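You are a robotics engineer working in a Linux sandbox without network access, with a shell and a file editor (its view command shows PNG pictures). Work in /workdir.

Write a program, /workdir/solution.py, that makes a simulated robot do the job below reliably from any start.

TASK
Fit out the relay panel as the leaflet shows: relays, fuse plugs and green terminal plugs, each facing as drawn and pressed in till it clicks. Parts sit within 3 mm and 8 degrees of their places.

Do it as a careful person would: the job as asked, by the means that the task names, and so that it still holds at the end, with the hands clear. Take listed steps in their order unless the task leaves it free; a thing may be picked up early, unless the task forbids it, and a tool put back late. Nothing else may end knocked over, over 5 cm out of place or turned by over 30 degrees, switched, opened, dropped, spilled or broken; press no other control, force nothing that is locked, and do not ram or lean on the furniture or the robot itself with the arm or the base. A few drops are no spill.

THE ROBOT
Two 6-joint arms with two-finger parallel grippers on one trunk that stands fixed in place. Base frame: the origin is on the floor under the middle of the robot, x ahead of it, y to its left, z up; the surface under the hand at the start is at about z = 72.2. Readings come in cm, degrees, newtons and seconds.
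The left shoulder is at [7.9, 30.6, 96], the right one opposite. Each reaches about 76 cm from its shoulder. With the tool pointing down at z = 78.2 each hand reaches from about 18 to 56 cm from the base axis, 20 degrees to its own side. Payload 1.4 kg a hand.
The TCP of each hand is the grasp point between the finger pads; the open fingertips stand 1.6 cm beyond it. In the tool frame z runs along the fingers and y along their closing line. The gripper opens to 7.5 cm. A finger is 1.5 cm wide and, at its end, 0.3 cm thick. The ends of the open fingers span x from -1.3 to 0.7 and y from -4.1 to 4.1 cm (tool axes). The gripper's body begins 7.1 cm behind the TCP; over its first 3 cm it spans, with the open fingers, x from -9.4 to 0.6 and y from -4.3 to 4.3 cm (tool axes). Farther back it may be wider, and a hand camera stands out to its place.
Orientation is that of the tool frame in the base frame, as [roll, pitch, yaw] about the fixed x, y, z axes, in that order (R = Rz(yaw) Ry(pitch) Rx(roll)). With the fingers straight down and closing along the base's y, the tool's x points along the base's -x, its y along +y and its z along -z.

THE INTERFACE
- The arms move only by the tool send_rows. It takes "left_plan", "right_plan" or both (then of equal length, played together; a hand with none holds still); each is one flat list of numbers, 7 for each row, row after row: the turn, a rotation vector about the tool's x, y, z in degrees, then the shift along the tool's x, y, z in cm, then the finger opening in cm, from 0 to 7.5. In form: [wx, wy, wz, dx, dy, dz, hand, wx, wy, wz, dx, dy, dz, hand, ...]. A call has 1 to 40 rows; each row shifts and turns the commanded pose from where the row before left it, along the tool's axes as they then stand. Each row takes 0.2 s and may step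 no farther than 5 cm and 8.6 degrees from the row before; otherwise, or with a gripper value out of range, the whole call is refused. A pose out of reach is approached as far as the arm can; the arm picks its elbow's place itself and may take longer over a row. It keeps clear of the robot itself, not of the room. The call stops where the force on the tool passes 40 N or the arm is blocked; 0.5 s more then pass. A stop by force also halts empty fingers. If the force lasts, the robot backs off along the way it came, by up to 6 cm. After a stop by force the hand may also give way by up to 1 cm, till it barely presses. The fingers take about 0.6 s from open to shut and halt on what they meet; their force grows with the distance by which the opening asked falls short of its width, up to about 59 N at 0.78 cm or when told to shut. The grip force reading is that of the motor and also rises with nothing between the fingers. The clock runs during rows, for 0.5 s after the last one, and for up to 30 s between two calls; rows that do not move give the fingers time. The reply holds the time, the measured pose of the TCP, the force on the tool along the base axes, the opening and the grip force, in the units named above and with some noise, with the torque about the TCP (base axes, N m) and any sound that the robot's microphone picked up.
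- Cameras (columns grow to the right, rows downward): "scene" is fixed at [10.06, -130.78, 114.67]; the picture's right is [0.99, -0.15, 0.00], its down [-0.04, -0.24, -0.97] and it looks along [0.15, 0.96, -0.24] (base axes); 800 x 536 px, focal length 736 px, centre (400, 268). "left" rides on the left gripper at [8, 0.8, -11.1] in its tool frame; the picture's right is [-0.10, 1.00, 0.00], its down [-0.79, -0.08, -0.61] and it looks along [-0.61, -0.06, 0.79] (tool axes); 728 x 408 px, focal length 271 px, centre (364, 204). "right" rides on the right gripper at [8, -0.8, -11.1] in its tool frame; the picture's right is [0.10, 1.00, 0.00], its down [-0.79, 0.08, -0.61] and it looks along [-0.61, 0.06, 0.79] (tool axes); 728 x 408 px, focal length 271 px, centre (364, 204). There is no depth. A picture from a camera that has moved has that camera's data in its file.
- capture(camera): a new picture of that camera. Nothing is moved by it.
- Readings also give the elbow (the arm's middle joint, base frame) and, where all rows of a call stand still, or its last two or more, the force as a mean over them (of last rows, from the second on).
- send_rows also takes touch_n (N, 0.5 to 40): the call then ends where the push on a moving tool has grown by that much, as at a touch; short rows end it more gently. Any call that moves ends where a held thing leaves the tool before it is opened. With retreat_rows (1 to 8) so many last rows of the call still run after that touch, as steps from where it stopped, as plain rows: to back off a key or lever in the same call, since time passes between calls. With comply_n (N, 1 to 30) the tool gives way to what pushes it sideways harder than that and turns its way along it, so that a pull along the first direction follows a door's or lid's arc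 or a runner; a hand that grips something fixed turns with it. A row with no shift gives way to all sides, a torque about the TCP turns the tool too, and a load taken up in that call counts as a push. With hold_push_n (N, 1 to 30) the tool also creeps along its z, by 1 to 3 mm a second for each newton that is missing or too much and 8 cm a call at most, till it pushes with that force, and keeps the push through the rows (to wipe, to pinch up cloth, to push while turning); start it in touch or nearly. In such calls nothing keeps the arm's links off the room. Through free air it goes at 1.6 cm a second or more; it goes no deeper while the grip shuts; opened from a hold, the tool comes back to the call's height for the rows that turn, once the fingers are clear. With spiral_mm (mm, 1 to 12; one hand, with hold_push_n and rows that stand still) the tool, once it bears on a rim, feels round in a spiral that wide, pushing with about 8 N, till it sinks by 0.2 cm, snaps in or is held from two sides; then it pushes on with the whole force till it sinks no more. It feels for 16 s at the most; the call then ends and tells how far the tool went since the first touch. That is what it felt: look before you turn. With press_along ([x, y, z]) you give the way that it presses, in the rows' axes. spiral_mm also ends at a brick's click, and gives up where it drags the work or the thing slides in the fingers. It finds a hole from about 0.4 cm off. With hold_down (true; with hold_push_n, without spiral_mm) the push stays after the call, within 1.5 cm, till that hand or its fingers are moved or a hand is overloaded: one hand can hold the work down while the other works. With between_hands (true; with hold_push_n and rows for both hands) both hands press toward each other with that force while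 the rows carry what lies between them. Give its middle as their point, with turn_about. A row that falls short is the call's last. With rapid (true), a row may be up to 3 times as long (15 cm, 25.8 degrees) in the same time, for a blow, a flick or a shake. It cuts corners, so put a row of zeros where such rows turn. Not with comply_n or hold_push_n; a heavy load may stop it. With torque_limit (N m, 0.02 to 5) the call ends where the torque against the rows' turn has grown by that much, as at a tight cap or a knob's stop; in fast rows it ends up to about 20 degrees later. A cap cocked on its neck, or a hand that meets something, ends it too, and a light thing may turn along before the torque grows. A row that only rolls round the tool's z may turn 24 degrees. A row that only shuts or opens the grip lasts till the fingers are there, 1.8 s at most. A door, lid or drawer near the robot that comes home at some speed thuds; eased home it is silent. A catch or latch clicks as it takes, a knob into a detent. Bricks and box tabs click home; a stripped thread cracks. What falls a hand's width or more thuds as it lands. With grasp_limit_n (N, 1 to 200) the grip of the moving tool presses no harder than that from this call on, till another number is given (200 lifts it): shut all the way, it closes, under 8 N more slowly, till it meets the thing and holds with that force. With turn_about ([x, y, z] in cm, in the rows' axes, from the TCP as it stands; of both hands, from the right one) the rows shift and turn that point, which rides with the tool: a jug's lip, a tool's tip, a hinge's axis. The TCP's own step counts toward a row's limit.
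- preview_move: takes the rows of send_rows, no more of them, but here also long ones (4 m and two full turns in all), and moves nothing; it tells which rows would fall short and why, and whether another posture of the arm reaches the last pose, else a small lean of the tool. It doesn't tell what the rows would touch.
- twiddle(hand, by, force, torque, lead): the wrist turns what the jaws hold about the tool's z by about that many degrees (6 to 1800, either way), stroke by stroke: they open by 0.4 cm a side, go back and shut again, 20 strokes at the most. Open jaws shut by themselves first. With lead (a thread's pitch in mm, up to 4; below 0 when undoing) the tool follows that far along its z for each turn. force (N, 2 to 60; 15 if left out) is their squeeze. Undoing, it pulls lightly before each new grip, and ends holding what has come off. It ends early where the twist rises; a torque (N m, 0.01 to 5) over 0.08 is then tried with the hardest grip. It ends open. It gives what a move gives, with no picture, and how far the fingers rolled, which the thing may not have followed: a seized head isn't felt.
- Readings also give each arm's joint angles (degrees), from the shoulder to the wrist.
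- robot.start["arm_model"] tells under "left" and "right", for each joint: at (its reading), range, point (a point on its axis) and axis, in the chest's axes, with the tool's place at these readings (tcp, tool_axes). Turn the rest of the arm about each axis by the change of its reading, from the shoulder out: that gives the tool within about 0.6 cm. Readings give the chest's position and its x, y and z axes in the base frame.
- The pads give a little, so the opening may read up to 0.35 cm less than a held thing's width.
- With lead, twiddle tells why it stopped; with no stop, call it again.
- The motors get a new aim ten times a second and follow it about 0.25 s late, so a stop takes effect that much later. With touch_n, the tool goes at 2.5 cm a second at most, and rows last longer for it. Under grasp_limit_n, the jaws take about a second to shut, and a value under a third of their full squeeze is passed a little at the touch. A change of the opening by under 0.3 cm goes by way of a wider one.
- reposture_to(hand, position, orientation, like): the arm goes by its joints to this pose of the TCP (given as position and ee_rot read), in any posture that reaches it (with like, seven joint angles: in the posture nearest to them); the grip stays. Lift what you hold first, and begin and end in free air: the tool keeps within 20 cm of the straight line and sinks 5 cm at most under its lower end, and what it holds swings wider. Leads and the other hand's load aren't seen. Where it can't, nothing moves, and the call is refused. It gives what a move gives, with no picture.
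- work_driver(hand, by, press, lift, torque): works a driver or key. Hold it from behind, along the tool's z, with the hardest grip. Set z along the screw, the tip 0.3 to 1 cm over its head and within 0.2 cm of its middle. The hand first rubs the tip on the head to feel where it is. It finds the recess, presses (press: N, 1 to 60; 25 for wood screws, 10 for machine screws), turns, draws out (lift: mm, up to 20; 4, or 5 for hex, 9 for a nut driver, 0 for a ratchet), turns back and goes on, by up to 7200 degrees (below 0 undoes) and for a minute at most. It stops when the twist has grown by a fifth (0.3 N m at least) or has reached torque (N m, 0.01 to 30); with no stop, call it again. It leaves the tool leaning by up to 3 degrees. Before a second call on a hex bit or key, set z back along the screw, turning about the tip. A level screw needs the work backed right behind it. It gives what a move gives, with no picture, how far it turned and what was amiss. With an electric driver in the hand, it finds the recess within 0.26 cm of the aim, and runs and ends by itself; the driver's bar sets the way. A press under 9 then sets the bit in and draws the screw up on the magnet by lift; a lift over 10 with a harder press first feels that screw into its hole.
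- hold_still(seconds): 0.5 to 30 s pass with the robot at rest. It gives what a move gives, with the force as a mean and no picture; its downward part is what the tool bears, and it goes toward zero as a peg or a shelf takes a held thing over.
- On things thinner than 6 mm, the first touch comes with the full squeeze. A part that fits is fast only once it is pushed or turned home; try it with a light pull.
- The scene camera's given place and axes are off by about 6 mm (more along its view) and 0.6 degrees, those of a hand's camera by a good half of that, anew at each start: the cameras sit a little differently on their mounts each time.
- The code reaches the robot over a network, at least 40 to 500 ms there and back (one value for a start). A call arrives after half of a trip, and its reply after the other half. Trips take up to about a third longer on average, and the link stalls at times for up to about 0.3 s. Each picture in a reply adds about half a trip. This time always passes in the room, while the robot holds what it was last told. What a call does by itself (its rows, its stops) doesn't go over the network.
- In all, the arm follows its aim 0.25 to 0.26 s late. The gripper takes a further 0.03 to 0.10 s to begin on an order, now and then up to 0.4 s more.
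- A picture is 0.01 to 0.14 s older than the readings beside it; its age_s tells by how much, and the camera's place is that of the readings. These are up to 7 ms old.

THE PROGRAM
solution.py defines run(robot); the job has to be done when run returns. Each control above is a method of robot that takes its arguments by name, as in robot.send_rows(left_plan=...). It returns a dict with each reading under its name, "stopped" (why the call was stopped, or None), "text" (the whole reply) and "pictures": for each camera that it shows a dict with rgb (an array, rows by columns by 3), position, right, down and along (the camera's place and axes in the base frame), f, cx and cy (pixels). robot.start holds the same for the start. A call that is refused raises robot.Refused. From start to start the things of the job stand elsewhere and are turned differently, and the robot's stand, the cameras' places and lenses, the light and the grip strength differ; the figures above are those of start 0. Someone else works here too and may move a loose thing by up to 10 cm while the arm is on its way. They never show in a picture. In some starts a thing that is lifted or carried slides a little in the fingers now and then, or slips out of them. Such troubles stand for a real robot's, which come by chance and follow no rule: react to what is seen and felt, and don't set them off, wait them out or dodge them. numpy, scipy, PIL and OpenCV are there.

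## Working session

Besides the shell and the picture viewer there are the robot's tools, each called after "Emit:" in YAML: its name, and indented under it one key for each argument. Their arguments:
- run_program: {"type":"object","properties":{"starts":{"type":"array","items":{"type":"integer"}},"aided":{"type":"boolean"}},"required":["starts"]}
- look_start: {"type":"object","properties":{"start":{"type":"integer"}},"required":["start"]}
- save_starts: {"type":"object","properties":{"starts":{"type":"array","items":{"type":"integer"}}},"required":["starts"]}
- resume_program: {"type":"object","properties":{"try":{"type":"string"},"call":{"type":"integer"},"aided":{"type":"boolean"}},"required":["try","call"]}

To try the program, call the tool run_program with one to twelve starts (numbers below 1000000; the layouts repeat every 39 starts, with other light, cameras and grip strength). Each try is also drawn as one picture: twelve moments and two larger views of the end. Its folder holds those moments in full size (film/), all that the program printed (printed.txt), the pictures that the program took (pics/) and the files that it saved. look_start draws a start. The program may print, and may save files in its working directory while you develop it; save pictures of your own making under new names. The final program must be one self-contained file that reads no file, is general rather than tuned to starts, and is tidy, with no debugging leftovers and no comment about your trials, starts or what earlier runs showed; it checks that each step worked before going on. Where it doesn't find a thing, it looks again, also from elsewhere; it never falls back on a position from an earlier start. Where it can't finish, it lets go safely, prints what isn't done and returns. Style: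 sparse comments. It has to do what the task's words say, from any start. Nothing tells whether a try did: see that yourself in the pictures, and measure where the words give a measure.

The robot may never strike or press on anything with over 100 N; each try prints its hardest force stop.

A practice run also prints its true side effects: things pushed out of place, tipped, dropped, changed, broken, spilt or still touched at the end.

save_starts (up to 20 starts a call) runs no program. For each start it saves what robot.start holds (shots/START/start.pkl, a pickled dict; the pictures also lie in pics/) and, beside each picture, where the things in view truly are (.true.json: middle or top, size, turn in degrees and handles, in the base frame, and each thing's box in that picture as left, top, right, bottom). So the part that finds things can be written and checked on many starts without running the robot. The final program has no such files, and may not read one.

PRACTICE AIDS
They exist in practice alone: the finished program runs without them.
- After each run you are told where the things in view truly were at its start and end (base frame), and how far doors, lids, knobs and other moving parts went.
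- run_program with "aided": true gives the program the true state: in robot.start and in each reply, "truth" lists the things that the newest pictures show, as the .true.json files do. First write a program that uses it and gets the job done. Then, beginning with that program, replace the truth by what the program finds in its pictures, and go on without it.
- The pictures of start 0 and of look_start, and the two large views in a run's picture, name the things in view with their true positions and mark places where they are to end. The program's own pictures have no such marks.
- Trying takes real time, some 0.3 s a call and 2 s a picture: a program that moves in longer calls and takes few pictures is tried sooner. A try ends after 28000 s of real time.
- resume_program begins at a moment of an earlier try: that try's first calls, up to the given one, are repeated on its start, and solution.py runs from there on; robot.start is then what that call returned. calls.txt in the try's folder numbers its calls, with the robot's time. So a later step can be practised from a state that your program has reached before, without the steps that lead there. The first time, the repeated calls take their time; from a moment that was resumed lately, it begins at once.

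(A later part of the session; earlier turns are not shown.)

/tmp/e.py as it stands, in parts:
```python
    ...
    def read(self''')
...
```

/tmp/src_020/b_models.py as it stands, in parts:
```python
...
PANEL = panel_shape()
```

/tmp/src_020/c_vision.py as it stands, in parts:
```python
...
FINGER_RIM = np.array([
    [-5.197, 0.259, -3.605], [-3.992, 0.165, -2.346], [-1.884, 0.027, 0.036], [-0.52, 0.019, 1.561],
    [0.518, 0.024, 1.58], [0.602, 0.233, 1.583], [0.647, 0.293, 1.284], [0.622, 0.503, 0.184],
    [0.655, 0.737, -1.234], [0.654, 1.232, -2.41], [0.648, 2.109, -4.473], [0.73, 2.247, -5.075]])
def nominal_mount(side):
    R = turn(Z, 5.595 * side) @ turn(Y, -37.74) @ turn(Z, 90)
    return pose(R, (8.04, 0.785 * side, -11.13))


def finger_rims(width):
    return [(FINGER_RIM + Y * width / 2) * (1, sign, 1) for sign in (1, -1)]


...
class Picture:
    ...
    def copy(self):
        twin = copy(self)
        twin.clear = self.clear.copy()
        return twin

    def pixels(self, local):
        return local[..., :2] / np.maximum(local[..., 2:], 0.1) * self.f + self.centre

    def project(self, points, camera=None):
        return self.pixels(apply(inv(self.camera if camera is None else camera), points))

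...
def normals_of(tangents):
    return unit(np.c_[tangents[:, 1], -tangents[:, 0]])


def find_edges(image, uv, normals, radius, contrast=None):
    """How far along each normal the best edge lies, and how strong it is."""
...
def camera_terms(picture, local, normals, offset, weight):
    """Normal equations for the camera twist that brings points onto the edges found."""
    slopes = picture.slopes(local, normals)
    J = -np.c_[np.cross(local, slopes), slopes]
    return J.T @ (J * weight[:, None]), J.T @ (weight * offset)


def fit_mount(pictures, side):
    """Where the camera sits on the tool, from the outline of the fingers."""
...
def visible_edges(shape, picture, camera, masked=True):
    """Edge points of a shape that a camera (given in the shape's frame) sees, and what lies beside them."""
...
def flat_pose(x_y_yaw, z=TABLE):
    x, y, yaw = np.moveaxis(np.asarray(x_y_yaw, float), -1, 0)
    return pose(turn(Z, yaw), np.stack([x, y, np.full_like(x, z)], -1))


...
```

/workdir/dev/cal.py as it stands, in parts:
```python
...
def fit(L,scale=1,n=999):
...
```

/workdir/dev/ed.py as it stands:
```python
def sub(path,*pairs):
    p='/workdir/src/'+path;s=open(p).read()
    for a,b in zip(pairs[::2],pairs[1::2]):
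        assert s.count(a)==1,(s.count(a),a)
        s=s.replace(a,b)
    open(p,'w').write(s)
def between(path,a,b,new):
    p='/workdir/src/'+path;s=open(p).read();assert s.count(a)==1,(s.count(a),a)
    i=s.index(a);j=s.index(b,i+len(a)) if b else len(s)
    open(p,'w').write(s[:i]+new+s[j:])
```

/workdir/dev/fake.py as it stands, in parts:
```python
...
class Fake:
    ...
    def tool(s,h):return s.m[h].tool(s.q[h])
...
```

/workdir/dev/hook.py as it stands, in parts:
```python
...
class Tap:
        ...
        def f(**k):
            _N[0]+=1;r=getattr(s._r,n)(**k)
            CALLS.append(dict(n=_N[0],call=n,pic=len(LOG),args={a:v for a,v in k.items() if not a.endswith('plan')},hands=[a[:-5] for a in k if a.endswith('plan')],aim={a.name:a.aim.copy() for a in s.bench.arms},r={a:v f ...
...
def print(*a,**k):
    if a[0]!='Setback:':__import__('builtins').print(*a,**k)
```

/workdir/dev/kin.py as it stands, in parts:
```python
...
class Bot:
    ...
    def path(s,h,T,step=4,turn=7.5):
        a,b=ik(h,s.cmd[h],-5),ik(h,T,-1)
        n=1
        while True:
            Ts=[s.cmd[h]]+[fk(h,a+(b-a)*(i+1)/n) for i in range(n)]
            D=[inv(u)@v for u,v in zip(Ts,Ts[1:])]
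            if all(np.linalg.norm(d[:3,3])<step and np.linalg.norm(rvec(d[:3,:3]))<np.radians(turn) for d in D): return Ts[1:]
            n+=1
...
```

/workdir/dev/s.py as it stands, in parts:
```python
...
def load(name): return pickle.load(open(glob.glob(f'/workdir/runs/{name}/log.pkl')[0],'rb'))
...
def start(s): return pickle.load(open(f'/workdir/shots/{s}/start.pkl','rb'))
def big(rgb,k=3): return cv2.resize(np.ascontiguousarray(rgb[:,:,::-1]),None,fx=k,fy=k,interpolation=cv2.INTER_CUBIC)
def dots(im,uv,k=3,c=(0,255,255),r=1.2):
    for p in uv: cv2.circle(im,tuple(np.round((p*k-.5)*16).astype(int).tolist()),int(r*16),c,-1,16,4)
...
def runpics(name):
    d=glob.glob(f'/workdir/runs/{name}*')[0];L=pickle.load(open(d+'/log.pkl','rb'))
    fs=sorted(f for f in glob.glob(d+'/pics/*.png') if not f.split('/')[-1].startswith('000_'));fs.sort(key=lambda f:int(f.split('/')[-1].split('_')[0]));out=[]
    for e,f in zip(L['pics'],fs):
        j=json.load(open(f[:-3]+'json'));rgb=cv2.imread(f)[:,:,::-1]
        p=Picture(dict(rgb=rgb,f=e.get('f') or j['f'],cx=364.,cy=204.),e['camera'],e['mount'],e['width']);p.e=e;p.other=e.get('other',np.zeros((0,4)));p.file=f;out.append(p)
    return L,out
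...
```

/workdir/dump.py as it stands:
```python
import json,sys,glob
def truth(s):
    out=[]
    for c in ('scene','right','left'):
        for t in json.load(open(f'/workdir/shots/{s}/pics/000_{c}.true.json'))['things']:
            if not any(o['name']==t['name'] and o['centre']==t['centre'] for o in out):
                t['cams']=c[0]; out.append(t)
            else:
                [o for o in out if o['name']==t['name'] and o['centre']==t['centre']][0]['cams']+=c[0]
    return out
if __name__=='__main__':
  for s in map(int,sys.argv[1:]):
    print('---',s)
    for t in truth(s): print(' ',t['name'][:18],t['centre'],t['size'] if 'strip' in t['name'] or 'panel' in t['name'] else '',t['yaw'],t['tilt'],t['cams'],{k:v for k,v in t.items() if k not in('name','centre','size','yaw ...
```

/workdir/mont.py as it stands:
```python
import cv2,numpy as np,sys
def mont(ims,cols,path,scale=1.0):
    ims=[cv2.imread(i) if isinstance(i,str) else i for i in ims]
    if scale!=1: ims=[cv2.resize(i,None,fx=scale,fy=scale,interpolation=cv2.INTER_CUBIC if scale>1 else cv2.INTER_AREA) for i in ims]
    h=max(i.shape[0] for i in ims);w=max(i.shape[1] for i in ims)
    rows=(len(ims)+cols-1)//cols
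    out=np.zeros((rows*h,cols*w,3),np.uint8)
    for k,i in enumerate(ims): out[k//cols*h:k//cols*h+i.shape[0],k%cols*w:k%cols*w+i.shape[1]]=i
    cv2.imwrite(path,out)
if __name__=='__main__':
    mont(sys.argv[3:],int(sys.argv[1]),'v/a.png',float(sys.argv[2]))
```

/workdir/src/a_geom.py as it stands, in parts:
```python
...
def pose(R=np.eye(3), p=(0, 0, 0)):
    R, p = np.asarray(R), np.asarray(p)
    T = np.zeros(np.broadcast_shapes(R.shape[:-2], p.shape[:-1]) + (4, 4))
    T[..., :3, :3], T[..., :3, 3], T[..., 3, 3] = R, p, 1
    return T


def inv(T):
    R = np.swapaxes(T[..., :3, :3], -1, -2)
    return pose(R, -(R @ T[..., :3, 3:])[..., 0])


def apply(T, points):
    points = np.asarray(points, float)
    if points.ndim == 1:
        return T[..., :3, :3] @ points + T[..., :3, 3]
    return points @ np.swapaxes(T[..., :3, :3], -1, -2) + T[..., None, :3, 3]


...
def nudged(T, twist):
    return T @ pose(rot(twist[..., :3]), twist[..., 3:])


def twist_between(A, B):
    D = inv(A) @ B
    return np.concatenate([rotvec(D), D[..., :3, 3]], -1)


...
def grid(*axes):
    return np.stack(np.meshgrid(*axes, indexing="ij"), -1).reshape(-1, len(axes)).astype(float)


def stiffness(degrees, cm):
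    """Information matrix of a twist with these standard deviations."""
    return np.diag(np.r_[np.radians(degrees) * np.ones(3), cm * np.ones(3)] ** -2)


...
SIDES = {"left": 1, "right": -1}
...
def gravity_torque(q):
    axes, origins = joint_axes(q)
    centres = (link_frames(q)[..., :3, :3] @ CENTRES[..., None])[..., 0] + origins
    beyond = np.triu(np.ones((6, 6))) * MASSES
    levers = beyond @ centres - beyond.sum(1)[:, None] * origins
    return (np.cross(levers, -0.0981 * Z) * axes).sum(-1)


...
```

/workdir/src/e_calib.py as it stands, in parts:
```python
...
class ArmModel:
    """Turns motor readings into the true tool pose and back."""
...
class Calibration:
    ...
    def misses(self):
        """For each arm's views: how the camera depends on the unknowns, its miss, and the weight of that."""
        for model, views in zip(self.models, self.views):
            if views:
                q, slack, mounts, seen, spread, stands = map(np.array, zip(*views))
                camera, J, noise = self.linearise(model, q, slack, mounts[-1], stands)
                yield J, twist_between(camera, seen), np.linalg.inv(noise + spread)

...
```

```bash
cd /workdir && cat dev/s.py dev/pan.py dev/cal.py; head -30 runs/021_start41/say.txt
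```

```text
import sys,glob,pickle,time,json
sys.path[:0]=['/workdir']
for _f in sorted(glob.glob('/workdir/src/*.py')): exec(compile(open(_f).read(),_f,'exec'))
from mont import mont
from dump import truth
np.set_printoptions(precision=3,suppress=True,linewidth=170)
def load(name): return pickle.load(open(glob.glob(f'/workdir/runs/{name}/log.pkl')[0],'rb'))
def pics(L,tag=None): return [e for e in L if e['kind']=='pic' and (tag is None or e['tag'] in tag)]
def start(s): return pickle.load(open(f'/workdir/shots/{s}/start.pkl','rb'))
def big(rgb,k=3): return cv2.resize(np.ascontiguousarray(rgb[:,:,::-1]),None,fx=k,fy=k,interpolation=cv2.INTER_CUBIC)
def dots(im,uv,k=3,c=(0,255,255),r=1.2):
    for p in uv: cv2.circle(im,tuple(np.round((p*k-.5)*16).astype(int).tolist()),int(r*16),c,-1,16,4)
def readq(r,h): return inverse(pose(Rotation.from_euler('xyz',r[h+'_ee_rot'],degrees=True).as_matrix(),np.array(r[h+'_position'])-(6,30*SIDES[h],96)))
def crop(p,kind,T,k=3,half=42,text=''):
    c=np.round(p.project(apply(T,kind.centre)));im=big(cv2.getRectSubPix(p.raw,(2*half,2*half),tuple(map(float,c-.5))),k)
    pts,*_=visible_edges(kind,p,inv(T)@p.camera,False);dots(im,p.project(apply(T,pts))-c+half,k,(255,255,255),.5)
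    for i,t in enumerate(text.split('\n')):cv2.putText(im,t,(2,12+13*i),0,.42,(255,255,255),1,16)
    return im
def tcol(t): return 'green' if 'terminal' in t['name'] else t['name'].split()[0]
KN={k.name:k for k in [RELAY,FUSE,*PLUGS.values()]}
def runpics(name):
    d=glob.glob(f'/workdir/runs/{name}*')[0];L=pickle.load(open(d+'/log.pkl','rb'))
    fs=sorted(f for f in glob.glob(d+'/pics/*.png') if not f.split('/')[-1].startswith('000_'));fs.sort(key=lambda f:int(f.split('/')[-1].split('_')[0]));out=[]
    for e,f in zip(L['pics'],fs):
        j=json.load(open(f[:-3]+'json'));rgb=cv2.imread(f)[:,:,::-1]
        p=Picture(dict(rgb=rgb,f=e.get('f') or j['f'],cx=364.,cy=204.),e['camera'],e['mount'],e['width']);p.e=e;p.other=e.get('other',np.zeros((0,4)));p.file=f;out.append(p)
    return L,out
def ck(path):
    exec(open('/workdir/dev/hook.py').read().replace('def say','def _say'),globals()) if 'restore' not in globals() else None
    class R:start=None;Refused=Exception
    return restore(R,glob.glob('/workdir/runs/'+path)[0])
def say(*a):print(*a)
def note(*a,**k):pass
def show(*a):pass
import sys;sys.path[:0]=['/workdir/dev']
from s import *
L,P=runpics(sys.argv[1]);ims=[]
print([(i,p.e['h'][0],p.e.get('count'),round(float(p.e.get('share',0)),2)) for i,p in enumerate(P) if p.e.get('count')][:int(sys.argv[2])])
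for i in map(int,sys.argv[3:]):
    p=P[i];im=big(p.raw,1)
    if p.e['panel'] is not None:
        c=inv(p.e['panel'])@p.camera;dots(im,p.project(visible_edges(PANEL,p,c)[0],c),1,r=.5)
    cv2.putText(im,str(i),(5,20),0,.7,(0,255,255),2);ims.append(im)
if ims:mont(ims,2,'/workdir/v/a.png')
exec(open('/workdir/dev/s.py').read())
def fit(L,scale=1,n=999):
    ms=[ArmModel((6,30*s,96)) for s in (1,-1)];c=Calibration(ms);S=ArmModel.SPREAD.copy();ArmModel.SPREAD=S*scale;idx=[[],[]]
    for i,e in enumerate(L['pics'][:n]):
        if e.get('found') and e['panel'] is not None:
            k=int(e['h']=='right');idx[k].append(i)
            c.add(ms[k],e['q'],e['slack'],L['mounts'][k],inv(e['panel'])@e['camera'],stiffness(.15,.08),False)
    for _ in range(5):c.improve()
    ArmModel.SPREAD=S
    return c,ms,idx
if __name__=='__main__':
  for s in sys.argv[1:]:
    L=load(s);c,ms,idx=fit(L,3)
    for m,ii,(J,miss,W) in zip(ms,idx,c.misses()):
        d=np.einsum("ni,nij,nj->n", miss, W, miss);e=np.degrees(m.errors)
        print(s[4:],len(ii),'off',e[:6].round(1),'sag',e[7:11].round(2),'tanh',e[15:17].round(1),'tilt',e[24:26].round(1),m.errors[27:].round(1),[(ii[k],round(d[k])) for k in np.argsort(-d)[:3]])
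[12 c28 5] discord 11
[13 c30 5] discord 27
[14 c32 6] discord 211
[14 c34 6] TROUBLE the views of the panel disagree survey get_bearings calibrate
[27 c60 10] discord 0
[28 c62 11] discord 5
[29 c64 12] discord 15
[30 c66 13] discord 187
[30 c68 13] TROUBLE the views of the panel disagree survey get_bearings calibrate
[43 c94 16] discord 0
[44 c96 17] discord 37
[45 c98 18] discord 49
[46 c100 19] discord 142
[46 c102 19] TROUBLE the views of the panel disagree survey get_bearings calibrate
[59 c128 22] discord 11
[60 c130 23] discord 11
[61 c132 23] discord 13
[62 c134 24] discord 74
[62 c136 24] TROUBLE the views of the panel disagree survey get_bearings calibrate
[75 c162 28] discord 14
[76 c164 28] discord 33
[77 c166 29] discord 169
[77 c168 29] TROUBLE the views of the panel disagree survey get_bearings calibrate
[90 c194 32] discord 32
[91 c196 34] discord 51
[92 c198 34] discord 176
[92 c200 34] TROUBLE the views of the panel disagree survey get_bearings calibrate
[105 c226 38] discord 0
[106 c228 39] discord 19
[107 c230 40] discord 95
```

```bash
cd /workdir && cat src/c_vision.py
```

```text
# ---------------------------------------------------------------- pictures

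# Middle hue, half its spread, and least saturation.
HUES = {"mat": (171, 25, 0.22), "orange": (27, 12, 0.45), "blue": (219, 20, 0.35), "purple": (272, 26, 0.28),
        "red": (2, 12, 0.48), "yellow": (58, 18, 0.33), "green": (118, 26, 0.24), "pink": (345, 28, 0.12)}
# The rim of a finger as its own camera sees it: x, distance outward of the pad, z.
FINGER_RIM = np.array([
    [-5.197, 0.259, -3.605], [-3.992, 0.165, -2.346], [-1.884, 0.027, 0.036], [-0.52, 0.019, 1.561],
    [0.518, 0.024, 1.58], [0.602, 0.233, 1.583], [0.647, 0.293, 1.284], [0.622, 0.503, 0.184],
    [0.655, 0.737, -1.234], [0.654, 1.232, -2.41], [0.648, 2.109, -4.473], [0.73, 2.247, -5.075]])


def nominal_mount(side):
    R = turn(Z, 5.595 * side) @ turn(Y, -37.74) @ turn(Z, 90)
    return pose(R, (8.04, 0.785 * side, -11.13))


def finger_rims(width):
    return [(FINGER_RIM + Y * width / 2) * (1, sign, 1) for sign in (1, -1)]


def ramp(x):
    return np.clip(x + 0.5, 0, 1)


def sample(image, uv, outside=0):
    u, v = np.moveaxis(np.floor(uv).astype(int), -1, 0)
    inside = (u >= 0) & (v >= 0) & (u < image.shape[1]) & (v < image.shape[0])
    values = image[v * inside, u * inside]
    return np.where(inside[..., None] if image.ndim == 3 else inside, values, outside)


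class Colours:
    """The colours of a picture, balanced on the grey body of the gripper."""

    def __init__(self, raw):
        grey = raw[345:400, 280:450].mean((0, 1)) + 3
        self.raw, self.balance, self.classes = raw, (grey.mean() / grey).astype(np.float32), {}

    @lru_cache(4)
    def feature(self):
        return self.raw * self.balance @ TO_FEATURE

    @lru_cache(3)
    def hsv(self):
        return cv2.split(cv2.cvtColor(cv2.GaussianBlur(self.raw * self.balance, (0, 0), 0.6), cv2.COLOR_RGB2HSV))

    @lru_cache(18)
    def share(self, colour):
        """How far each pixel has this colour, from 0 to 1."""
        if colour not in self.classes:
            self.classes[colour] = (255 * self.classify(colour)).astype(np.uint8)
        return self.classes[colour] / np.float32(255)

    def classify(self, colour):
        hue, saturation, value = self.hsv()

        def tone(middle, spread, least):
            off = 180 - np.abs(np.abs(hue - middle) - 180)
            return ramp((spread - off) / 10) * ramp((saturation - least) / 0.12) * ramp((saturation * value - 10) / 8)

        def around(share):
            return cv2.dilate(cv2.erode(share, np.ones((7, 7))), np.ones((71, 71)))

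        if colour == "dark":
            return ramp((85 - value) / 40) * ramp((0.4 - saturation) / 0.2)
        if colour == "light":
            return ramp((value - 85) / 40) * ramp((0.25 - saturation) / 0.1) * (1 - self.share("pink"))
        if colour == "busy":
            light = cv2.GaussianBlur(self.feature()[..., 0], (0, 0), 0.7)
            return ramp(cv2.morphologyEx(light, cv2.MORPH_GRADIENT, np.ones((3, 3))) / (4 + 0.04 * light) - 1.2)
        if colour == "tinted":  # the sides of a blue relay mirror a pink strip
            pale = tone(262, 36, 0.22) * ramp((0.64 - saturation) / 0.1)
            return pale * around(self.share("pink")) * around(tone(*HUES["blue"]))
        share = tone(*HUES[colour])
        if colour in ("blue", "purple"):
            share = np.clip(share + self.share("tinted") * (1 if colour == "blue" else -1), 0, 1)
        return share


class Picture:
    def __init__(self, data, camera, mount, width):
        self.f, self.centre = data["f"], np.array([data["cx"], data["cy"]])
        self.camera, self.width = camera, width
        self.raw = np.asarray(data["rgb"], np.uint8)
        colours = Colours(self.raw)
        self.feature, self.share = colours.feature, colours.share
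        self.mask_hand(mount)

    def mask_hand(self, mount, fingers=True):
        self.clear = np.ones(self.raw.shape[:2], np.uint8)
        for rim in finger_rims(self.width) if fingers else ():
            finger = np.vstack([rim, rim[-1] * (1, 1, 1.2), rim[0] - (1.6, 0, 1.8)])
            cv2.fillPoly(self.clear, [self.project(finger, mount).astype(np.int32)], 0)
        self.clear = cv2.erode(self.clear, np.ones((7, 7)))
        rack = grid((-7.4, 0.8), (-self.width / 2 - 2.5, self.width / 2 + 2.5), (-5.4,))
        self.hide(np.vstack([rack, grid((-7.4, -1.5), (-5.6, 5.6), (-7, -13))]), mount)

    def copy(self):
        twin = copy(self)
        twin.clear = self.clear.copy()
        return twin

    def pixels(self, local):
        return local[..., :2] / np.maximum(local[..., 2:], 0.1) * self.f + self.centre

    def project(self, points, camera=None):
        return self.pixels(apply(inv(self.camera if camera is None else camera), points))

    def rays(self, uv, camera=None):
        camera = self.camera if camera is None else camera
        return (uv - self.centre) / self.f @ camera[:3, :2].T + camera[:3, 2]

    def on_level(self, uv, z):
        rays = self.rays(uv)
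        return self.camera[:3, 3] + rays * (z - self.camera[2, 3]) / np.minimum(rays[..., 2:], -1e-3)

    def hide(self, points, camera=None):
        local = apply(inv(self.camera if camera is None else camera), points)
        if local[:, 2].min() > 1:
            hull = cv2.convexHull(self.pixels(local).astype(np.int32))
            cv2.fillConvexPoly(self.clear, hull, 0)
            cv2.polylines(self.clear, [hull], True, 0, 5)

    def hide_balls(self, balls):
        for local, radius in zip(apply(inv(self.camera), balls[:, :3]), balls[:, 3] + 0.6):
            if local[2] > max(radius, 0.45 * length(local)):
                size = radius * self.f * length(local) / local[2] ** 2
                cv2.circle(self.clear, tuple(map(int, self.pixels(local))), int(size), 0, -1)

    def sees(self, points):
        return sample(self.clear, self.project(points)) > 0

    def slopes(self, local, normals):
        """Pixels that points move along their normals for each cm in the camera's axes."""
        return np.c_[normals, -(normals * local[:, :2]).sum(1) / local[:, 2]] * self.f / local[:, 2:]


def normals_of(tangents):
    return unit(np.c_[tangents[:, 1], -tangents[:, 0]])


def find_edges(image, uv, normals, radius, contrast=None):
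    """How far along each normal the best edge lies, and how strong it is."""
    steps = np.arange(-radius - 1.5, radius + 1.6, 0.5)
    line = (uv[:, None] + normals[:, None] * steps[:, None] - 0.5).astype(np.float32)
    aside = normals_of(normals).astype(np.float32)[:, None]
    values = sum(cv2.remap(image, line + aside * k, None, cv2.INTER_CUBIC, borderMode=cv2.BORDER_REPLICATE)
                 for k in (-1, 0, 1)).reshape(len(uv), len(steps), -1) / 3
    rise = values[:, 4:] + values[:, 3:-1] - values[:, 1:-3] - values[:, :-4]
    rise = length(rise) if contrast is None else (rise * contrast[:, None]).sum(-1)
    middle = rise[:, 1:-1]
    peaks = middle * ((middle >= rise[:, :-2]) & (middle >= rise[:, 2:]))
    best, rows = (peaks * np.exp(-0.5 * (steps[3:-3] / radius) ** 2)).argmax(1), np.arange(len(uv))
    a, b, c = rise[rows, best], rise[rows, best + 1], rise[rows, best + 2]
    offset = steps[best + 3] + 0.25 * (a - c) / np.minimum(a - 2 * b + c, -1e-6)
    return offset.clip(-radius, radius), np.clip((peaks[rows, best] - 8) / 40, 0, 1)


def camera_terms(picture, local, normals, offset, weight):
    """Normal equations for the camera twist that brings points onto the edges found."""
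    slopes = picture.slopes(local, normals)
    J = -np.c_[np.cross(local, slopes), slopes]
    return J.T @ (J * weight[:, None]), J.T @ (weight * offset)


def fit_mount(pictures, side):
    """Where the camera sits on the tool, from the outline of the fingers."""
    nominal = mount = nominal_mount(side)
    prior = stiffness(0.2, np.array([0.2, 0.2, 0.4]))
    values = [picture.raw.max(2).astype(np.float32) for picture in pictures]
    knots = np.arange(len(FINGER_RIM))
    places = np.arange(0.1, knots[-1], 0.2)
    for radius in (12, 8, 5, 3, 2, 2):
        H, g = prior.copy(), -prior @ twist_between(nominal, mount)
        for picture, value in zip(pictures, values):
            for sign, rim in zip((1, -1), finger_rims(picture.width)):
                local, further = [apply(inv(mount), np.array([np.interp(places + d, knots, c) for c in rim.T]).T)
                                  for d in (0, 0.01)]
                uv = picture.pixels(local)
                normals = sign * normals_of(picture.pixels(further) - uv)
                offset, weight = find_edges(value, uv, normals, radius, np.ones((len(uv), 1)))
                terms = camera_terms(picture, local, normals, offset, weight / (1 + (3 * offset / radius) ** 2))
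                H, g = H + terms[0] / len(pictures), g + terms[1] / len(pictures)
        mount = nudged(mount, np.linalg.solve(H, g))
    return mount


def visible_edges(shape, picture, camera, masked=True):
    """Edge points of a shape that a camera (given in the shape's frame) sees, and what lies beside them."""
    points, directions, eye = shape.points, shape.directions, camera[:3, 3]
    uv = picture.project(points, camera)
    keep = (np.abs(uv - picture.centre) < picture.centre - 4).all(1) & ((points - eye) @ camera[:3, 2] > 2)
    if masked:
        keep &= sample(picture.clear, uv) > 0
    keep[keep] = shape.cast(eye, points[keep] - eye)[1] > 0.999
    uv = uv[keep]
    normals = normals_of(picture.project(points[keep] + 0.01 * directions[keep], camera) - uv)
    beside = uv + normals * np.array([-1.8, -0.15, 0.15, 1.8])[:, None, None]
    boxes, _, faces = shape.cast(eye, picture.rays(beside.reshape(-1, 2), camera))
    return shape.as_seen(keep, eye), normals, shape.materials[boxes].reshape(4, -1), faces.reshape(4, -1)


def track_panel(picture, camera, expected, prior, radii):
    """Fits the camera (in the panel's frame) to the panel's edges: pose, information, edges, share that fit."""
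    for radius in radii:
        points, normals, beside, _ = visible_edges(PANEL, picture, camera)
        keep = (beside[0] == beside[1]) & (beside[1] != beside[2]) & (beside[2] == beside[3])
        if keep.sum() < 40:
            return camera, np.zeros((6, 6)), 0, 0.0
        local, normals = apply(inv(camera), points[keep]), normals[keep]
        contrast = unit(LOOKS[beside[2, keep]] - LOOKS[beside[1, keep]])
        offset, strength = find_edges(picture.feature(), picture.pixels(local), normals, radius, contrast)
        H, g = camera_terms(picture, local, normals, offset, strength / (1 + (3 * offset / radius) ** 2))
        camera = nudged(camera, np.linalg.solve(H + prior, g - prior @ twist_between(expected, camera)))
    return camera, H, len(offset), np.mean((strength > 0.1) & (np.abs(offset) < 0.7))


def likeness(picture, swatches, placings):
    """How well the colours of a thing, given as (colour, points, weight), agree at each placing."""
    total = 0
    for colour, points, weight in swatches:
        uv = picture.pixels(apply(inv(picture.camera) @ placings, points))
        total += weight * ((2 * sample(picture.share(colour), uv) - 1) * sample(picture.clear, uv)).mean(-1)
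    return total


def flat_pose(x_y_yaw, z=TABLE):
    x, y, yaw = np.moveaxis(np.asarray(x_y_yaw, float), -1, 0)
    return pose(turn(Z, yaw), np.stack([x, y, np.full_like(x, z)], -1))


def climb(score, placing, spread, rounds=7):
    random = np.random.default_rng(0)
    for k in range(rounds):
        twists = random.normal(size=(300, 6)) * spread * 0.75 ** k
        values = score(nudged(placing, twists))
        placing = nudged(placing, twists[np.argsort(-values)[:8]].mean(0))
    return placing, values.max()


SOCKET_X = np.arange(-9, 9.1, 4.5)
PANEL_SWATCHES = [
    ("dark", grid(np.add.outer(SOCKET_X, (-0.7, 0.7)).ravel(), (2.8, 4, 5.2), (4,)), 2),
    ("green", grid(np.arange(-1.5, 10, 1.8), (-6, -4.2, -3), (2.5,)), 2),
    ("light", grid((-11.7, -9.2, -7.3, -5.4), (-7.6, -5, -2), (1.6,)), 1),
    ("mat", np.vstack([grid((-14, 14), (-6, 0, 6), (0,)), grid((-10, -5, 0, 5, 10), (-10, 11), (0,))]), 1)]


def search_panel(picture, fitted):
    """Looks for the panel all over the table; gives what track_panel gives."""
    placings = flat_pose(grid(np.arange(22, 76, 2), np.arange(-28, 29, 2), np.arange(0, 360, 12)))
    values = likeness(picture, PANEL_SWATCHES, placings)
    results = []
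    for _ in range(2):
        start = placings[values.argmax()]
        values[(length(placings[:, :3, 3] - start[:3, 3]) < 4) & (placings[:, :3, 0] @ start[:3, 0] > 0.9)] = -99
        placing, _ = climb(lambda T: likeness(picture, PANEL_SWATCHES, T), start, (0.01, 0.01, 0.08, 1, 1, 0.8))
        camera = inv(placing) @ picture.camera
        view = picture.copy()
        for corners in fitted:
            view.hide(corners, camera)
        results.append(track_panel(view, camera, camera, stiffness(2, 1.5), (12, 12, 9, 9, 6, 6, 4, 4, 3, 3, 2, 2)))
    return max(results, key=lambda result: result[3])
```

```bash
cd /workdir && export OPENBLAS_NUM_THREADS=1 && python3 dev/pan.py 021_start41 12 4 12 13 14
```

```text
[(4, 'l', 416, 0.88), (7, 'r', 371, 0.87), (12, 'l', 560, 0.82), (13, 'l', 578, 0.86), (14, 'l', 574, 0.9), (19, 'l', 409, 0.8), (22, 'r', 374, 0.86), (27, 'l', 542, 0.3), (28, 'l', 541, 0.89), (29, 'l', 564, 0.85), (30, 'l', 554, 0.9), (33, 'l', 444, 0.88)]
```

View /workdir/v/a.png

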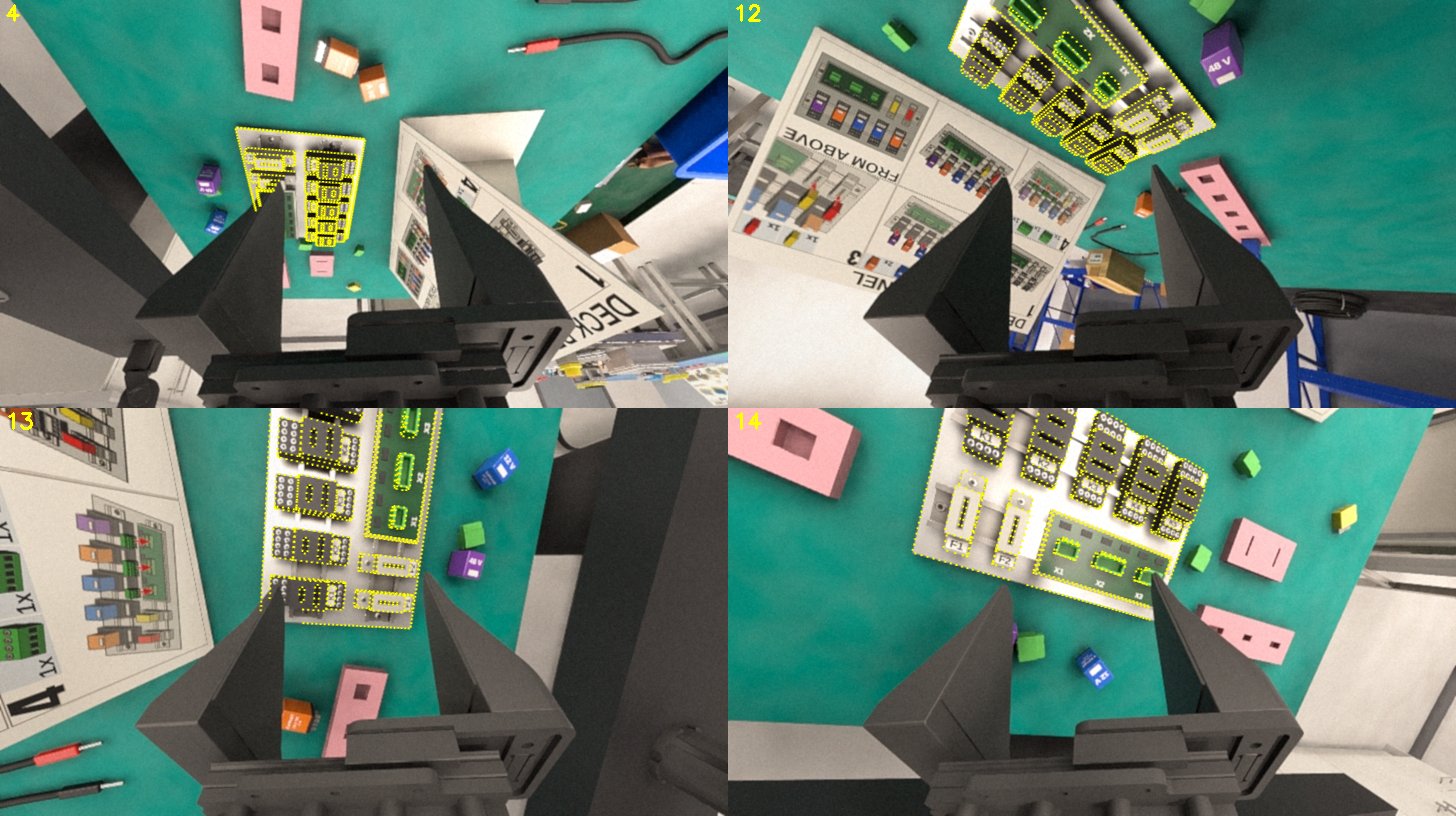

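```bash
cd /workdir && export OPENBLAS_NUM_THREADS=1 && cat > /tmp/t.py <<'E'
exec(open('/workdir/dev/cal.py').read().split("if __name__")[0])
for run in ('021_start41','021_start40','021_start48','021_start52'):
    L=load(run)
    print(run,[ (twist_between(nominal_mount(s),m)*([57.3]*3+[1]*3)).round(2) for s,m in zip((1,-1),L['mounts'])])
L=load('021_start41')
for i in (4,12,13,14,7):
    e=L['pics'][i];print(i,np.degrees(e['q']).round(1),e['slack'],gravity_torque(e['q']).round(2))
for sc in (1,3,10):
    c,ms,idx=fit(L,sc)
    for m,ii,(J,miss,W) in zip(ms,idx,c.misses()):
        d=np.einsum("ni,nij,nj->n", miss, W, miss);e=np.degrees(m.errors)
        print(len(ii),'off',e[:6].round(1),'sag',e[7:11].round(2),'tanh',e[15:17].round(1),'slack',e[18:24].round(1),'tilt',e[24:26].round(1),m.errors[27:].round(1),np.median(d).round(),[(ii[k],round(d[k])) for k in np.argsort(-d)[:4]])
E
python3 /tmp/t.py
```

```text
021_start41 [array([-0.11,  0.05, -0.2 ,  0.33,  0.05, -0.86]), array([ 0.2 ,  0.02, -0.18,  0.28,  0.16,  0.84])]
021_start40 [array([ 0.18, -0.02, -0.26,  0.02, -0.27,  0.39]), array([ 0.04,  0.16,  0.06,  0.37, -0.16,  0.27])]
021_start48 [array([ 0.14,  0.05,  0.09,  0.17,  0.14, -0.58]), array([-0.19,  0.13,  0.24,  0.05,  0.31,  0.28])]
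021_start52 [array([-0.08, -0.13, -0.01, -0.21,  0.07, -0.04]), array([ 0.01, -0.  , -0.01, -0.22,  0.14,  0.  ])]
4 [  1.8  29.1 -16.8  76.1 -11.9  81.7] [-1.  1. -1.  1. -1.  1.] [0.   9.1  5.04 0.04 0.12 0.  ]
12 [-49.9   6.6  26.4  44.7  25.3 -92.9] [-1.  1.  1. -1.  1. -1.] [ 0.    6.09  5.14  0.34 -0.24  0.  ]
13 [  -5.1   38.    -6.7   71.4  -28.7 -104.7] [ 1.  1. -1.  1. -1. -1.] [ 0.    9.64  4.5  -0.34  0.27  0.  ]
14 [-48.8   2.5  48.5  15.1  12.8 109.5] [-1. -1.  1. -1.  1.  1.] [ 0.    5.14  4.77  0.65 -0.12  0.  ]
7 [41.8 10.8  4.9 74.6  0.1 21.7] [ 1.     1.    -1.     1.     0.429  1.   ] [ 0.    6.57  5.   -0.01 -0.    0.  ]
50 off [-1.6  3.   2.7 -4.5 -0.  -2.3] sag [-0.13 -0.26 -0.1   0.06] tanh [0.  0.3] slack [ 0.5 -0.  -0.1  0.  -0.1 -0.5] tilt [-0.  -1.6] [-0.1 -0.1 -0.2] 50.0 [(171, 2503), (12, 301), (29, 284), (75, 248)]
12 off [-0.7  0.4  0.1  2.3 -2.8  0.5] sag [0.01 0.   0.   0.  ] tanh [0. 0.] slack [-0.   0.  -0.  -0.  -0.1  0. ] tilt [-0.1 -0.1] [0.1 0.1 0.1] 0.0 [(70, 70), (7, 2), (85, 1), (22, 0)]
50 off [-1.3  3.9  8.2 -5.2  0.  -2.3] sag [-0.22 -1.19 -0.77  0.18] tanh [0.6 0.5] slack [ 0.6 -0.1 -0.3 -0.  -0.1 -0.7] tilt [-0.3 -1.9] [-0.1 -0.2 -0. ] 39.0 [(171, 2630), (12, 304), (29, 296), (75, 279)]
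12 off [-0.7 -0.  -0.2  2.6 -3.2  0.3] sag [-0.   -0.    0.01 -0.  ] tanh [ 0.1 -0. ] slack [-0.  -0.   0.  -0.  -0.1  0. ] tilt [-0.1  0.5] [ 0.1  0.2 -0. ] 0.0 [(70, 70), (7, 2), (85, 1), (22, 1)]
50 off [-0.7  4.2 11.8 -5.6  0.1 -2.3] sag [-0.27 -1.84 -2.19  0.88] tanh [1.6 0.3] slack [ 0.6 -0.1 -0.4 -0.  -0.1 -0.7] tilt [-0.4 -1.9] [-0.  -0.9  0.1] 36.0 [(171, 2701), (29, 301), (12, 299), (75, 295)]
12 off [-0.8 -4.  -2.2  5.5 -5.8 -0.4] sag [-0.03 -0.04  0.03 -0.  ] tanh [ 0.4 -0. ] slack [-0.  -0.   0.  -0.  -0.1 -0. ] tilt [-0.4  4.8] [ 0.1  0.9 -1.2] 0.0 [(70, 68), (7, 2), (85, 1), (22, 1)]
```

```bash
cd /workdir && export OPENBLAS_NUM_THREADS=1 && grep -il panel runs/021_start41/* 2>/dev/null; cat dump.py | head -20; cat > /tmp/t.py <<'E'
exec(open('/workdir/dev/cal.py').read().split("if __name__")[0])
L=load('021_start41')
t=[x for x in truth(2) if 'panel' in x['name']];print(t[:1],L['places'])
P=flat_pose(L['places'][-1])
print([c['r']['chest position'] for c in L['calls'][:1]])
E
python3 /tmp/t.py
```

```text
runs/021_start41/log.pkl
runs/021_start41/printed.txt
runs/021_start41/say.txt
runs/021_start41/solution.py
import json,sys,glob
def truth(s):
    out=[]
    for c in ('scene','right','left'):
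        for t in json.load(open(f'/workdir/shots/{s}/pics/000_{c}.true.json'))['things']:
            if not any(o['name']==t['name'] and o['centre']==t['centre'] for o in out):
                t['cams']=c[0]; out.append(t)
            else:
                [o for o in out if o['name']==t['name'] and o['centre']==t['centre']][0]['cams']+=c[0]
    return out
if __name__=='__main__':
  for s in map(int,sys.argv[1:]):
    print('---',s)
    for t in truth(s): print(' ',t['name'][:18],t['centre'],t['size'] if 'strip' in t['name'] or 'panel' in t['name'] else '',t['yaw'],t['tilt'],t['cams'],{k:v for k,v in t.items() if k not in('name','centre','size','yaw','tilt','foot_top_z','box','cams')} or '')
[{'name': 'relay panel', 'centre': [40.5, 7.4, 74.2], 'size': [25.0, 17.0, 4.0], 'yaw': -92.0, 'tilt': 0, 'foot_top_z': [72.2, 76.2], 'box': [399, 249, 571, 351], 'cams': 'srl'}] [[ 40.77    5.892 -93.034]]
[[0.0, -0.01, 95.98]]
```

```bash
cd /workdir && export OPENBLAS_NUM_THREADS=1 && cat > /tmp/t.py <<'E'
exec(open('/workdir/dev/cal.py').read().split("if __name__")[0])
from scipy.optimize import least_squares
def views(L,h): return [(i,e) for i,e in enumerate(L['pics']) if e.get('found') and e['panel'] is not None and e['h']==h]
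def free(L,h,n=60):
    k=int(h=='right');m=ArmModel((6,30*SIDES[h],96));V=views(L,h)[:n]
    q=np.array([e['q'] for _,e in V]);sl=np.array([e['slack'] for _,e in V]);C=np.array([inv(e['panel'])@e['camera'] for _,e in V])
    def res(x,raw=False):
        m.errors=x[:30];M=nudged(L['mounts'][k],x[30:36])
        r=twist_between(inv(flat_pose(x[36:39]))@m.tool(q,sl)@M,C)/np.r_[np.radians([.2]*3),[.12]*3]
        return r if raw else np.r_[r.ravel(),x[:30]/ArmModel.SPREAD,x[30:36]/np.r_[np.radians([1]*3),[1]*3]]
    s=least_squares(res,np.r_[np.zeros(36),L['places'][0]],loss='soft_l1');r=res(s.x,True);e=np.degrees(s.x)
    d=(r**2).sum(1)
    print(h[0],len(V),'fitmount',(twist_between(nominal_mount(SIDES[h]),L['mounts'][k])*([57.3]*3+[1]*3)).round(2),'more',np.r_[e[30:33],s.x[33:36]].round(2),'off',e[:6].round(1),np.median(d).round(1),[(V[k][0],round(d[k])) for k in np.argsort(-d)[:3]])
    return V,r
for run in sys.argv[1:]:
    L=load(run)
    for h in SIDES: V,r=free(L,h)
E
python3 /tmp/t.py 021_start41 021_start40 021_start48
```

```text
l 50 fitmount [-0.11  0.05 -0.2   0.33  0.05 -0.86] more [ 0.25  0.24 -0.26  0.22 -0.17  1.57] off [ 0.2  1.1  0.5 -3.1  0.2 -1.9] 1.3 [(171, 1235), (19, 39), (79, 8)]
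r 12 fitmount [ 0.2   0.02 -0.18  0.28  0.16  0.84] more [ 0.18 -0.31 -0.28 -0.09  0.11  0.  ] off [ 0.   0.2  0.2  2.  -2.5 -0.2] 0.2 [(70, 61), (7, 2), (85, 1)]
l 60 fitmount [ 0.18 -0.02 -0.26  0.02 -0.27  0.39] more [ 0.1   0.06 -0.17 -0.02  0.03  0.04] off [-0.   0.2  0.2  1.9  0.6 -0.9] 1.0 [(135, 7), (136, 7), (35, 5)]
r 58 fitmount [ 0.04  0.16  0.06  0.37 -0.16  0.27] more [ 0.03  0.15 -0.01  0.01 -0.03  0.  ] off [ 0.1  0.1  0.  -2.6  1.7 -0.5] 2.5 [(7, 1274), (146, 7), (143, 7)]
l 53 fitmount [ 0.14  0.05  0.09  0.17  0.14 -0.58] more [ 0.14  0.13 -0.21 -0.05  0.07 -0.06] off [ 0.1 -1.1  0.6  5.6 -1.4 -1.5] 1.7 [(1, 379), (13, 15), (109, 11)]
r 43 fitmount [-0.19  0.13  0.24  0.05  0.31  0.28] more [-0.09 -0.13  0.31  0.04  0.02 -0.04] off [ 0.1  0.2  0.7 -0.5 -0.9  2.2] 1.1 [(7, 5), (54, 5), (22, 4)]
```

```bash
cd /workdir && grep -n "^def \|^class " src/d_parts.py src/a_geom.py | cut -d: -f3- | tr '\n' ' '; sed -n '/^def finger_agreement/,/^$/p' src/d_parts.py; ls shots | wc -l; ls runs | tail -32 | tr '\n' ' '
```

```text
class Guess: def cost_of(guess): def rest_of(T): def symmetries(kind): def resting(kind, R, place): def spot_parts(picture, colour): def window_round(picture, place, reach): def match_outlines(picture, colour, guesses, place, reach=1.5, facing=False): def best_covers(guesses, most): def plain_edges(kind, picture, camera): def part_edges(kind, T, picture, colour, radius): def edge_strength(picture, uv, normals): def agreement(kind, T, picture, colour, shifts=np.zeros((1, 3))): def edge_terms(kind, T, picture, colour, radius, play): def refine_part(guess, pictures, colour, prior, radii=(5, 3, 2.5, 2, 1.5), start=None): def misfit(kind, T, picture, colour): def distinct(guesses, most): def rank_guesses(guesses, picture, colour): def review(guesses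, picture, colour): def resting_guesses(picture, colour, kinds, place, on_strip): def crossing(pictures, points): def leaning_guesses(pictures, colour, kinds, place): def snugness(kind, T, picture, colour): def fit_in_hand(guess, picture, colour, fresh): def finger_agreement(picture, tool, width, shifts): def rot(vector): def turn(axis, degrees): def rotvec(R): def length(v): def unit(v): def pose(R=np.eye(3), p=(0, 0, 0)): def inv(T): def apply(T, points): def shifted(T, v): def nudged(T, twist): def twist_between(A, B): def angle_between(A, B): def grid(*axes): def stiffness(degrees, cm): def link_frames(q): def forward(q): def inverse(T): def leeway(q): def spare_reach(q): def joint_axes(q): def gravity_torque(q): def jacobian(q, T): def finger_agreement(picture, tool, width, shifts):
    """For each shift of the other hand: how well the outline of its nearer finger meets the picture's edges."""
    rim = FINGER_RIM[1:-2]
    corners = np.vstack([rim, rim[4:] * (1, 0, 1), rim[:3] + 0.2 * Y]) + Y * width / 2
    corners = corners * (1, np.sign(apply(inv(tool), picture.camera[:3, 3])[1]), 1)
    hull = corners[cv2.convexHull(picture.project(apply(tool, corners)).astype(np.float32), returnPoints=False)[:, 0]]
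    scores = []
    for a, b in zip(hull, np.roll(hull, -1, 0)):
        if max(a[2], b[2]) > -2:
            line = apply(tool, a + unit(b - a) * np.arange(0.05, length(b - a), 0.1)[:, None])
            normal = normals_of(np.diff(picture.project(apply(tool, [a, b])), axis=0))
            uv = picture.project(line + shifts[:, None])
            tint = length(sample(picture.feature(), uv - 2.5 * normal)[..., 1:])
            scores.append(edge_strength(picture, uv, normal) * ramp((9 - tint) / 8) * sample(picture.clear, uv))
    return np.hstack(scores).mean(1)
39
006_start2 006_start27 006_start33 006_start7 007_start9 008_start4 008_start9 009_start33 009_start9 010_start33 011_start0 012_start0 013_start0 014_start0 015_start0 016_start0 017_start0 018_start157 018_start204 018_start61 019_start105 019_start13 019_start150 019_start204 019_start236 020_start204 021_start40 021_start41 021_start48 021_start52 021_start56 021_start66 
```

```bash
cd /workdir && export OPENBLAS_NUM_THREADS=1 && cat > /tmp/e.py <<'E'
import sys;sys.path[:0]=['/workdir/dev']
from ed import *
between('c_vision.py','def fit_mount','def visible_edges','''def fit_mount(pictures, side):
    """Where the camera sits on the tool, from the outline of the fingers."""
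    nominal, prior = nominal_mount(side), stiffness(0.2, np.array([0.2, 0.2, 0.5]))
    values = [picture.raw.max(2).astype(np.float32) for picture in pictures]
    knots = np.arange(len(FINGER_RIM))
    places = np.arange(0.1, knots[-1], 0.2)

    def refined(mount):
        for radius in (12, 12, 8, 5, 3, 2, 2):
            H, g, support = prior.copy(), -prior @ twist_between(nominal, mount), 0
            for (picture, value), (k, sign) in product(zip(pictures, values), enumerate((1, -1))):
                rim = apply(inv(mount), finger_rims(picture.width)[k])
                local, further = [np.array([np.interp(places + d, knots, c) for c in rim.T]).T for d in (0, 0.01)]
                uv = picture.pixels(local)
                normals = sign * normals_of(picture.pixels(further) - uv)
                offset, strength = find_edges(value, uv, normals, radius, np.ones((len(uv), 1)))
                weight = strength / (1 + (3 * offset / radius) ** 2) / len(pictures)
                terms = camera_terms(picture, local, normals, offset, weight)
                H, g, support = H + terms[0], g + terms[1], support + weight.sum()
            mount = nudged(mount, np.linalg.solve(H, g))
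        return support, mount

    starts = nominal @ pose(p=grid((-0.25, 0.25), (-0.2, 0.2), (-0.9, 0, 0.9)))
    return max(map(refined, starts), key=lambda result: result[0])[1]


''')
E
cp src/c_vision.py /tmp/c_old.py; python3 /tmp/e.py; cat > /tmp/t.py <<'E'
exec(open('/workdir/dev/s.py').read())
new=fit_mount;s=open('/tmp/c_old.py').read();exec(s[s.index('def fit_mount'):s.index('def visible_edges')]);old=fit_mount
D=[];t0=time.time()
def cmp(name,P,side):
    a,b=[twist_between(nominal_mount(side),f(P,side))*([57.3]*3+[1]*3) for f in (old,new)];D.append(b)
    if abs(a-b)[3:].max()>.04:print(name,side,a.round(2),b.round(2))
for n in range(39):
    S=start(n)
    for h,side in SIDES.items():cmp(n,[Picture(S['pictures'][h],np.eye(4),nominal_mount(side),S[h+'_width'])],side)
for n in (40,41,48,52,56,66):
    L,P=runpics(f'021_start{n}');t=time.time();cmp(n,P[:6],1);cmp(n,P[6:12],-1)
print(time.time()-t,np.mean(D,0),np.std(D,0),np.abs(D).max(0))
E
python3 /tmp/t.py
```

```text
9 -1 [ 0.07  0.04  0.34 -0.39  0.22 -0.15] [-0.08 -0.12  0.08 -0.41  0.11  0.14]
17 1 [ 0.17 -0.05 -0.12 -0.03 -0.46  0.37] [ 0.07 -0.07  0.07 -0.28 -0.41 -0.57]
17 -1 [ 0.04 -0.11  0.08 -0.42 -0.32 -0.12] [-0.01 -0.25 -0.33 -0.45 -0.43  0.23]
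23 -1 [ 0.12  0.15  0.25  0.14 -0.63  0.92] [ 0.04  0.19  0.13  0.34 -0.62  0.31]
26 1 [ 0.04  0.02 -0.14  0.11 -0.29  0.2 ] [ 0.18 -0.03 -0.34  0.09 -0.53  0.23]
41 1 [-0.12  0.05 -0.15  0.35  0.02 -0.76] [ 0.08  0.1  -0.11  0.64 -0.13  0.63]
0.8676183223724365 [-0.006 -0.004 -0.    -0.006  0.013  0.023] [0.12  0.086 0.161 0.223 0.215 0.388] [0.302 0.25  0.452 0.641 0.623 0.86 ]
```

```bash
cd /workdir && export OPENBLAS_NUM_THREADS=1 && sed -i 's/grid((-0.25, 0.25), (-0.2, 0.2), (-0.9, 0, 0.9))/grid((-0.4, 0, 0.4), (-0.4, 0, 0.4), (-0.8, 0, 0.8))/' src/c_vision.py && cat > /tmp/t.py <<'E'
exec(open('/workdir/dev/s.py').read())
ims=[]
for run,ii in (('021_start40',[7]),('021_start48',[1]),('021_start41',[171,70])):
    L,P=runpics(run)
    for i in ii:
        p=P[i];im=big(p.raw,1);c=inv(p.e['panel'])@p.camera;dots(im,p.project(visible_edges(PANEL,p,c)[0],c),1,r=.5);ims.append(im[:330,100:628])
        print(run,i,p.e['count'],round(p.e['share'],2),np.degrees(p.e['q']).round(),gravity_torque(p.e['q']).round(2),twist_between(flat_pose(L['places'][0]),p.e['panel'])*([57.3]*3+[1]*3))
mont(ims,2,'/workdir/v/a.png')
E
python3 /tmp/t.py
```

```text
021_start40 7 243 0.77 [42. 12.  4. 75.  0. 22.] [ 0.    6.67  4.98 -0.03 -0.   -0.  ] [-0.166  0.371  2.464  0.003  0.845 -0.073]
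021_start48 1 265 0.75 [-42.  11.   4.  75.   0. -22.] [ 0.    6.63  5.   -0.01 -0.   -0.  ] [-0.029  0.057 -3.44   3.856  0.017  0.016]
021_start41 171 416 0.72 [ -15.   -8.   48.   26.  -15. -105.] [ 0.    4.1   5.22  0.64  0.14 -0.  ] [ 0.25  -0.823  6.334  3.302 -1.43  -0.089]
021_start41 70 378 0.81 [42. 11.  4. 75. -0. 22.] [ 0.    6.64  5.   -0.01  0.    0.  ] [ 0.025  0.16  -0.96  -1.253 -0.443  0.007]
```

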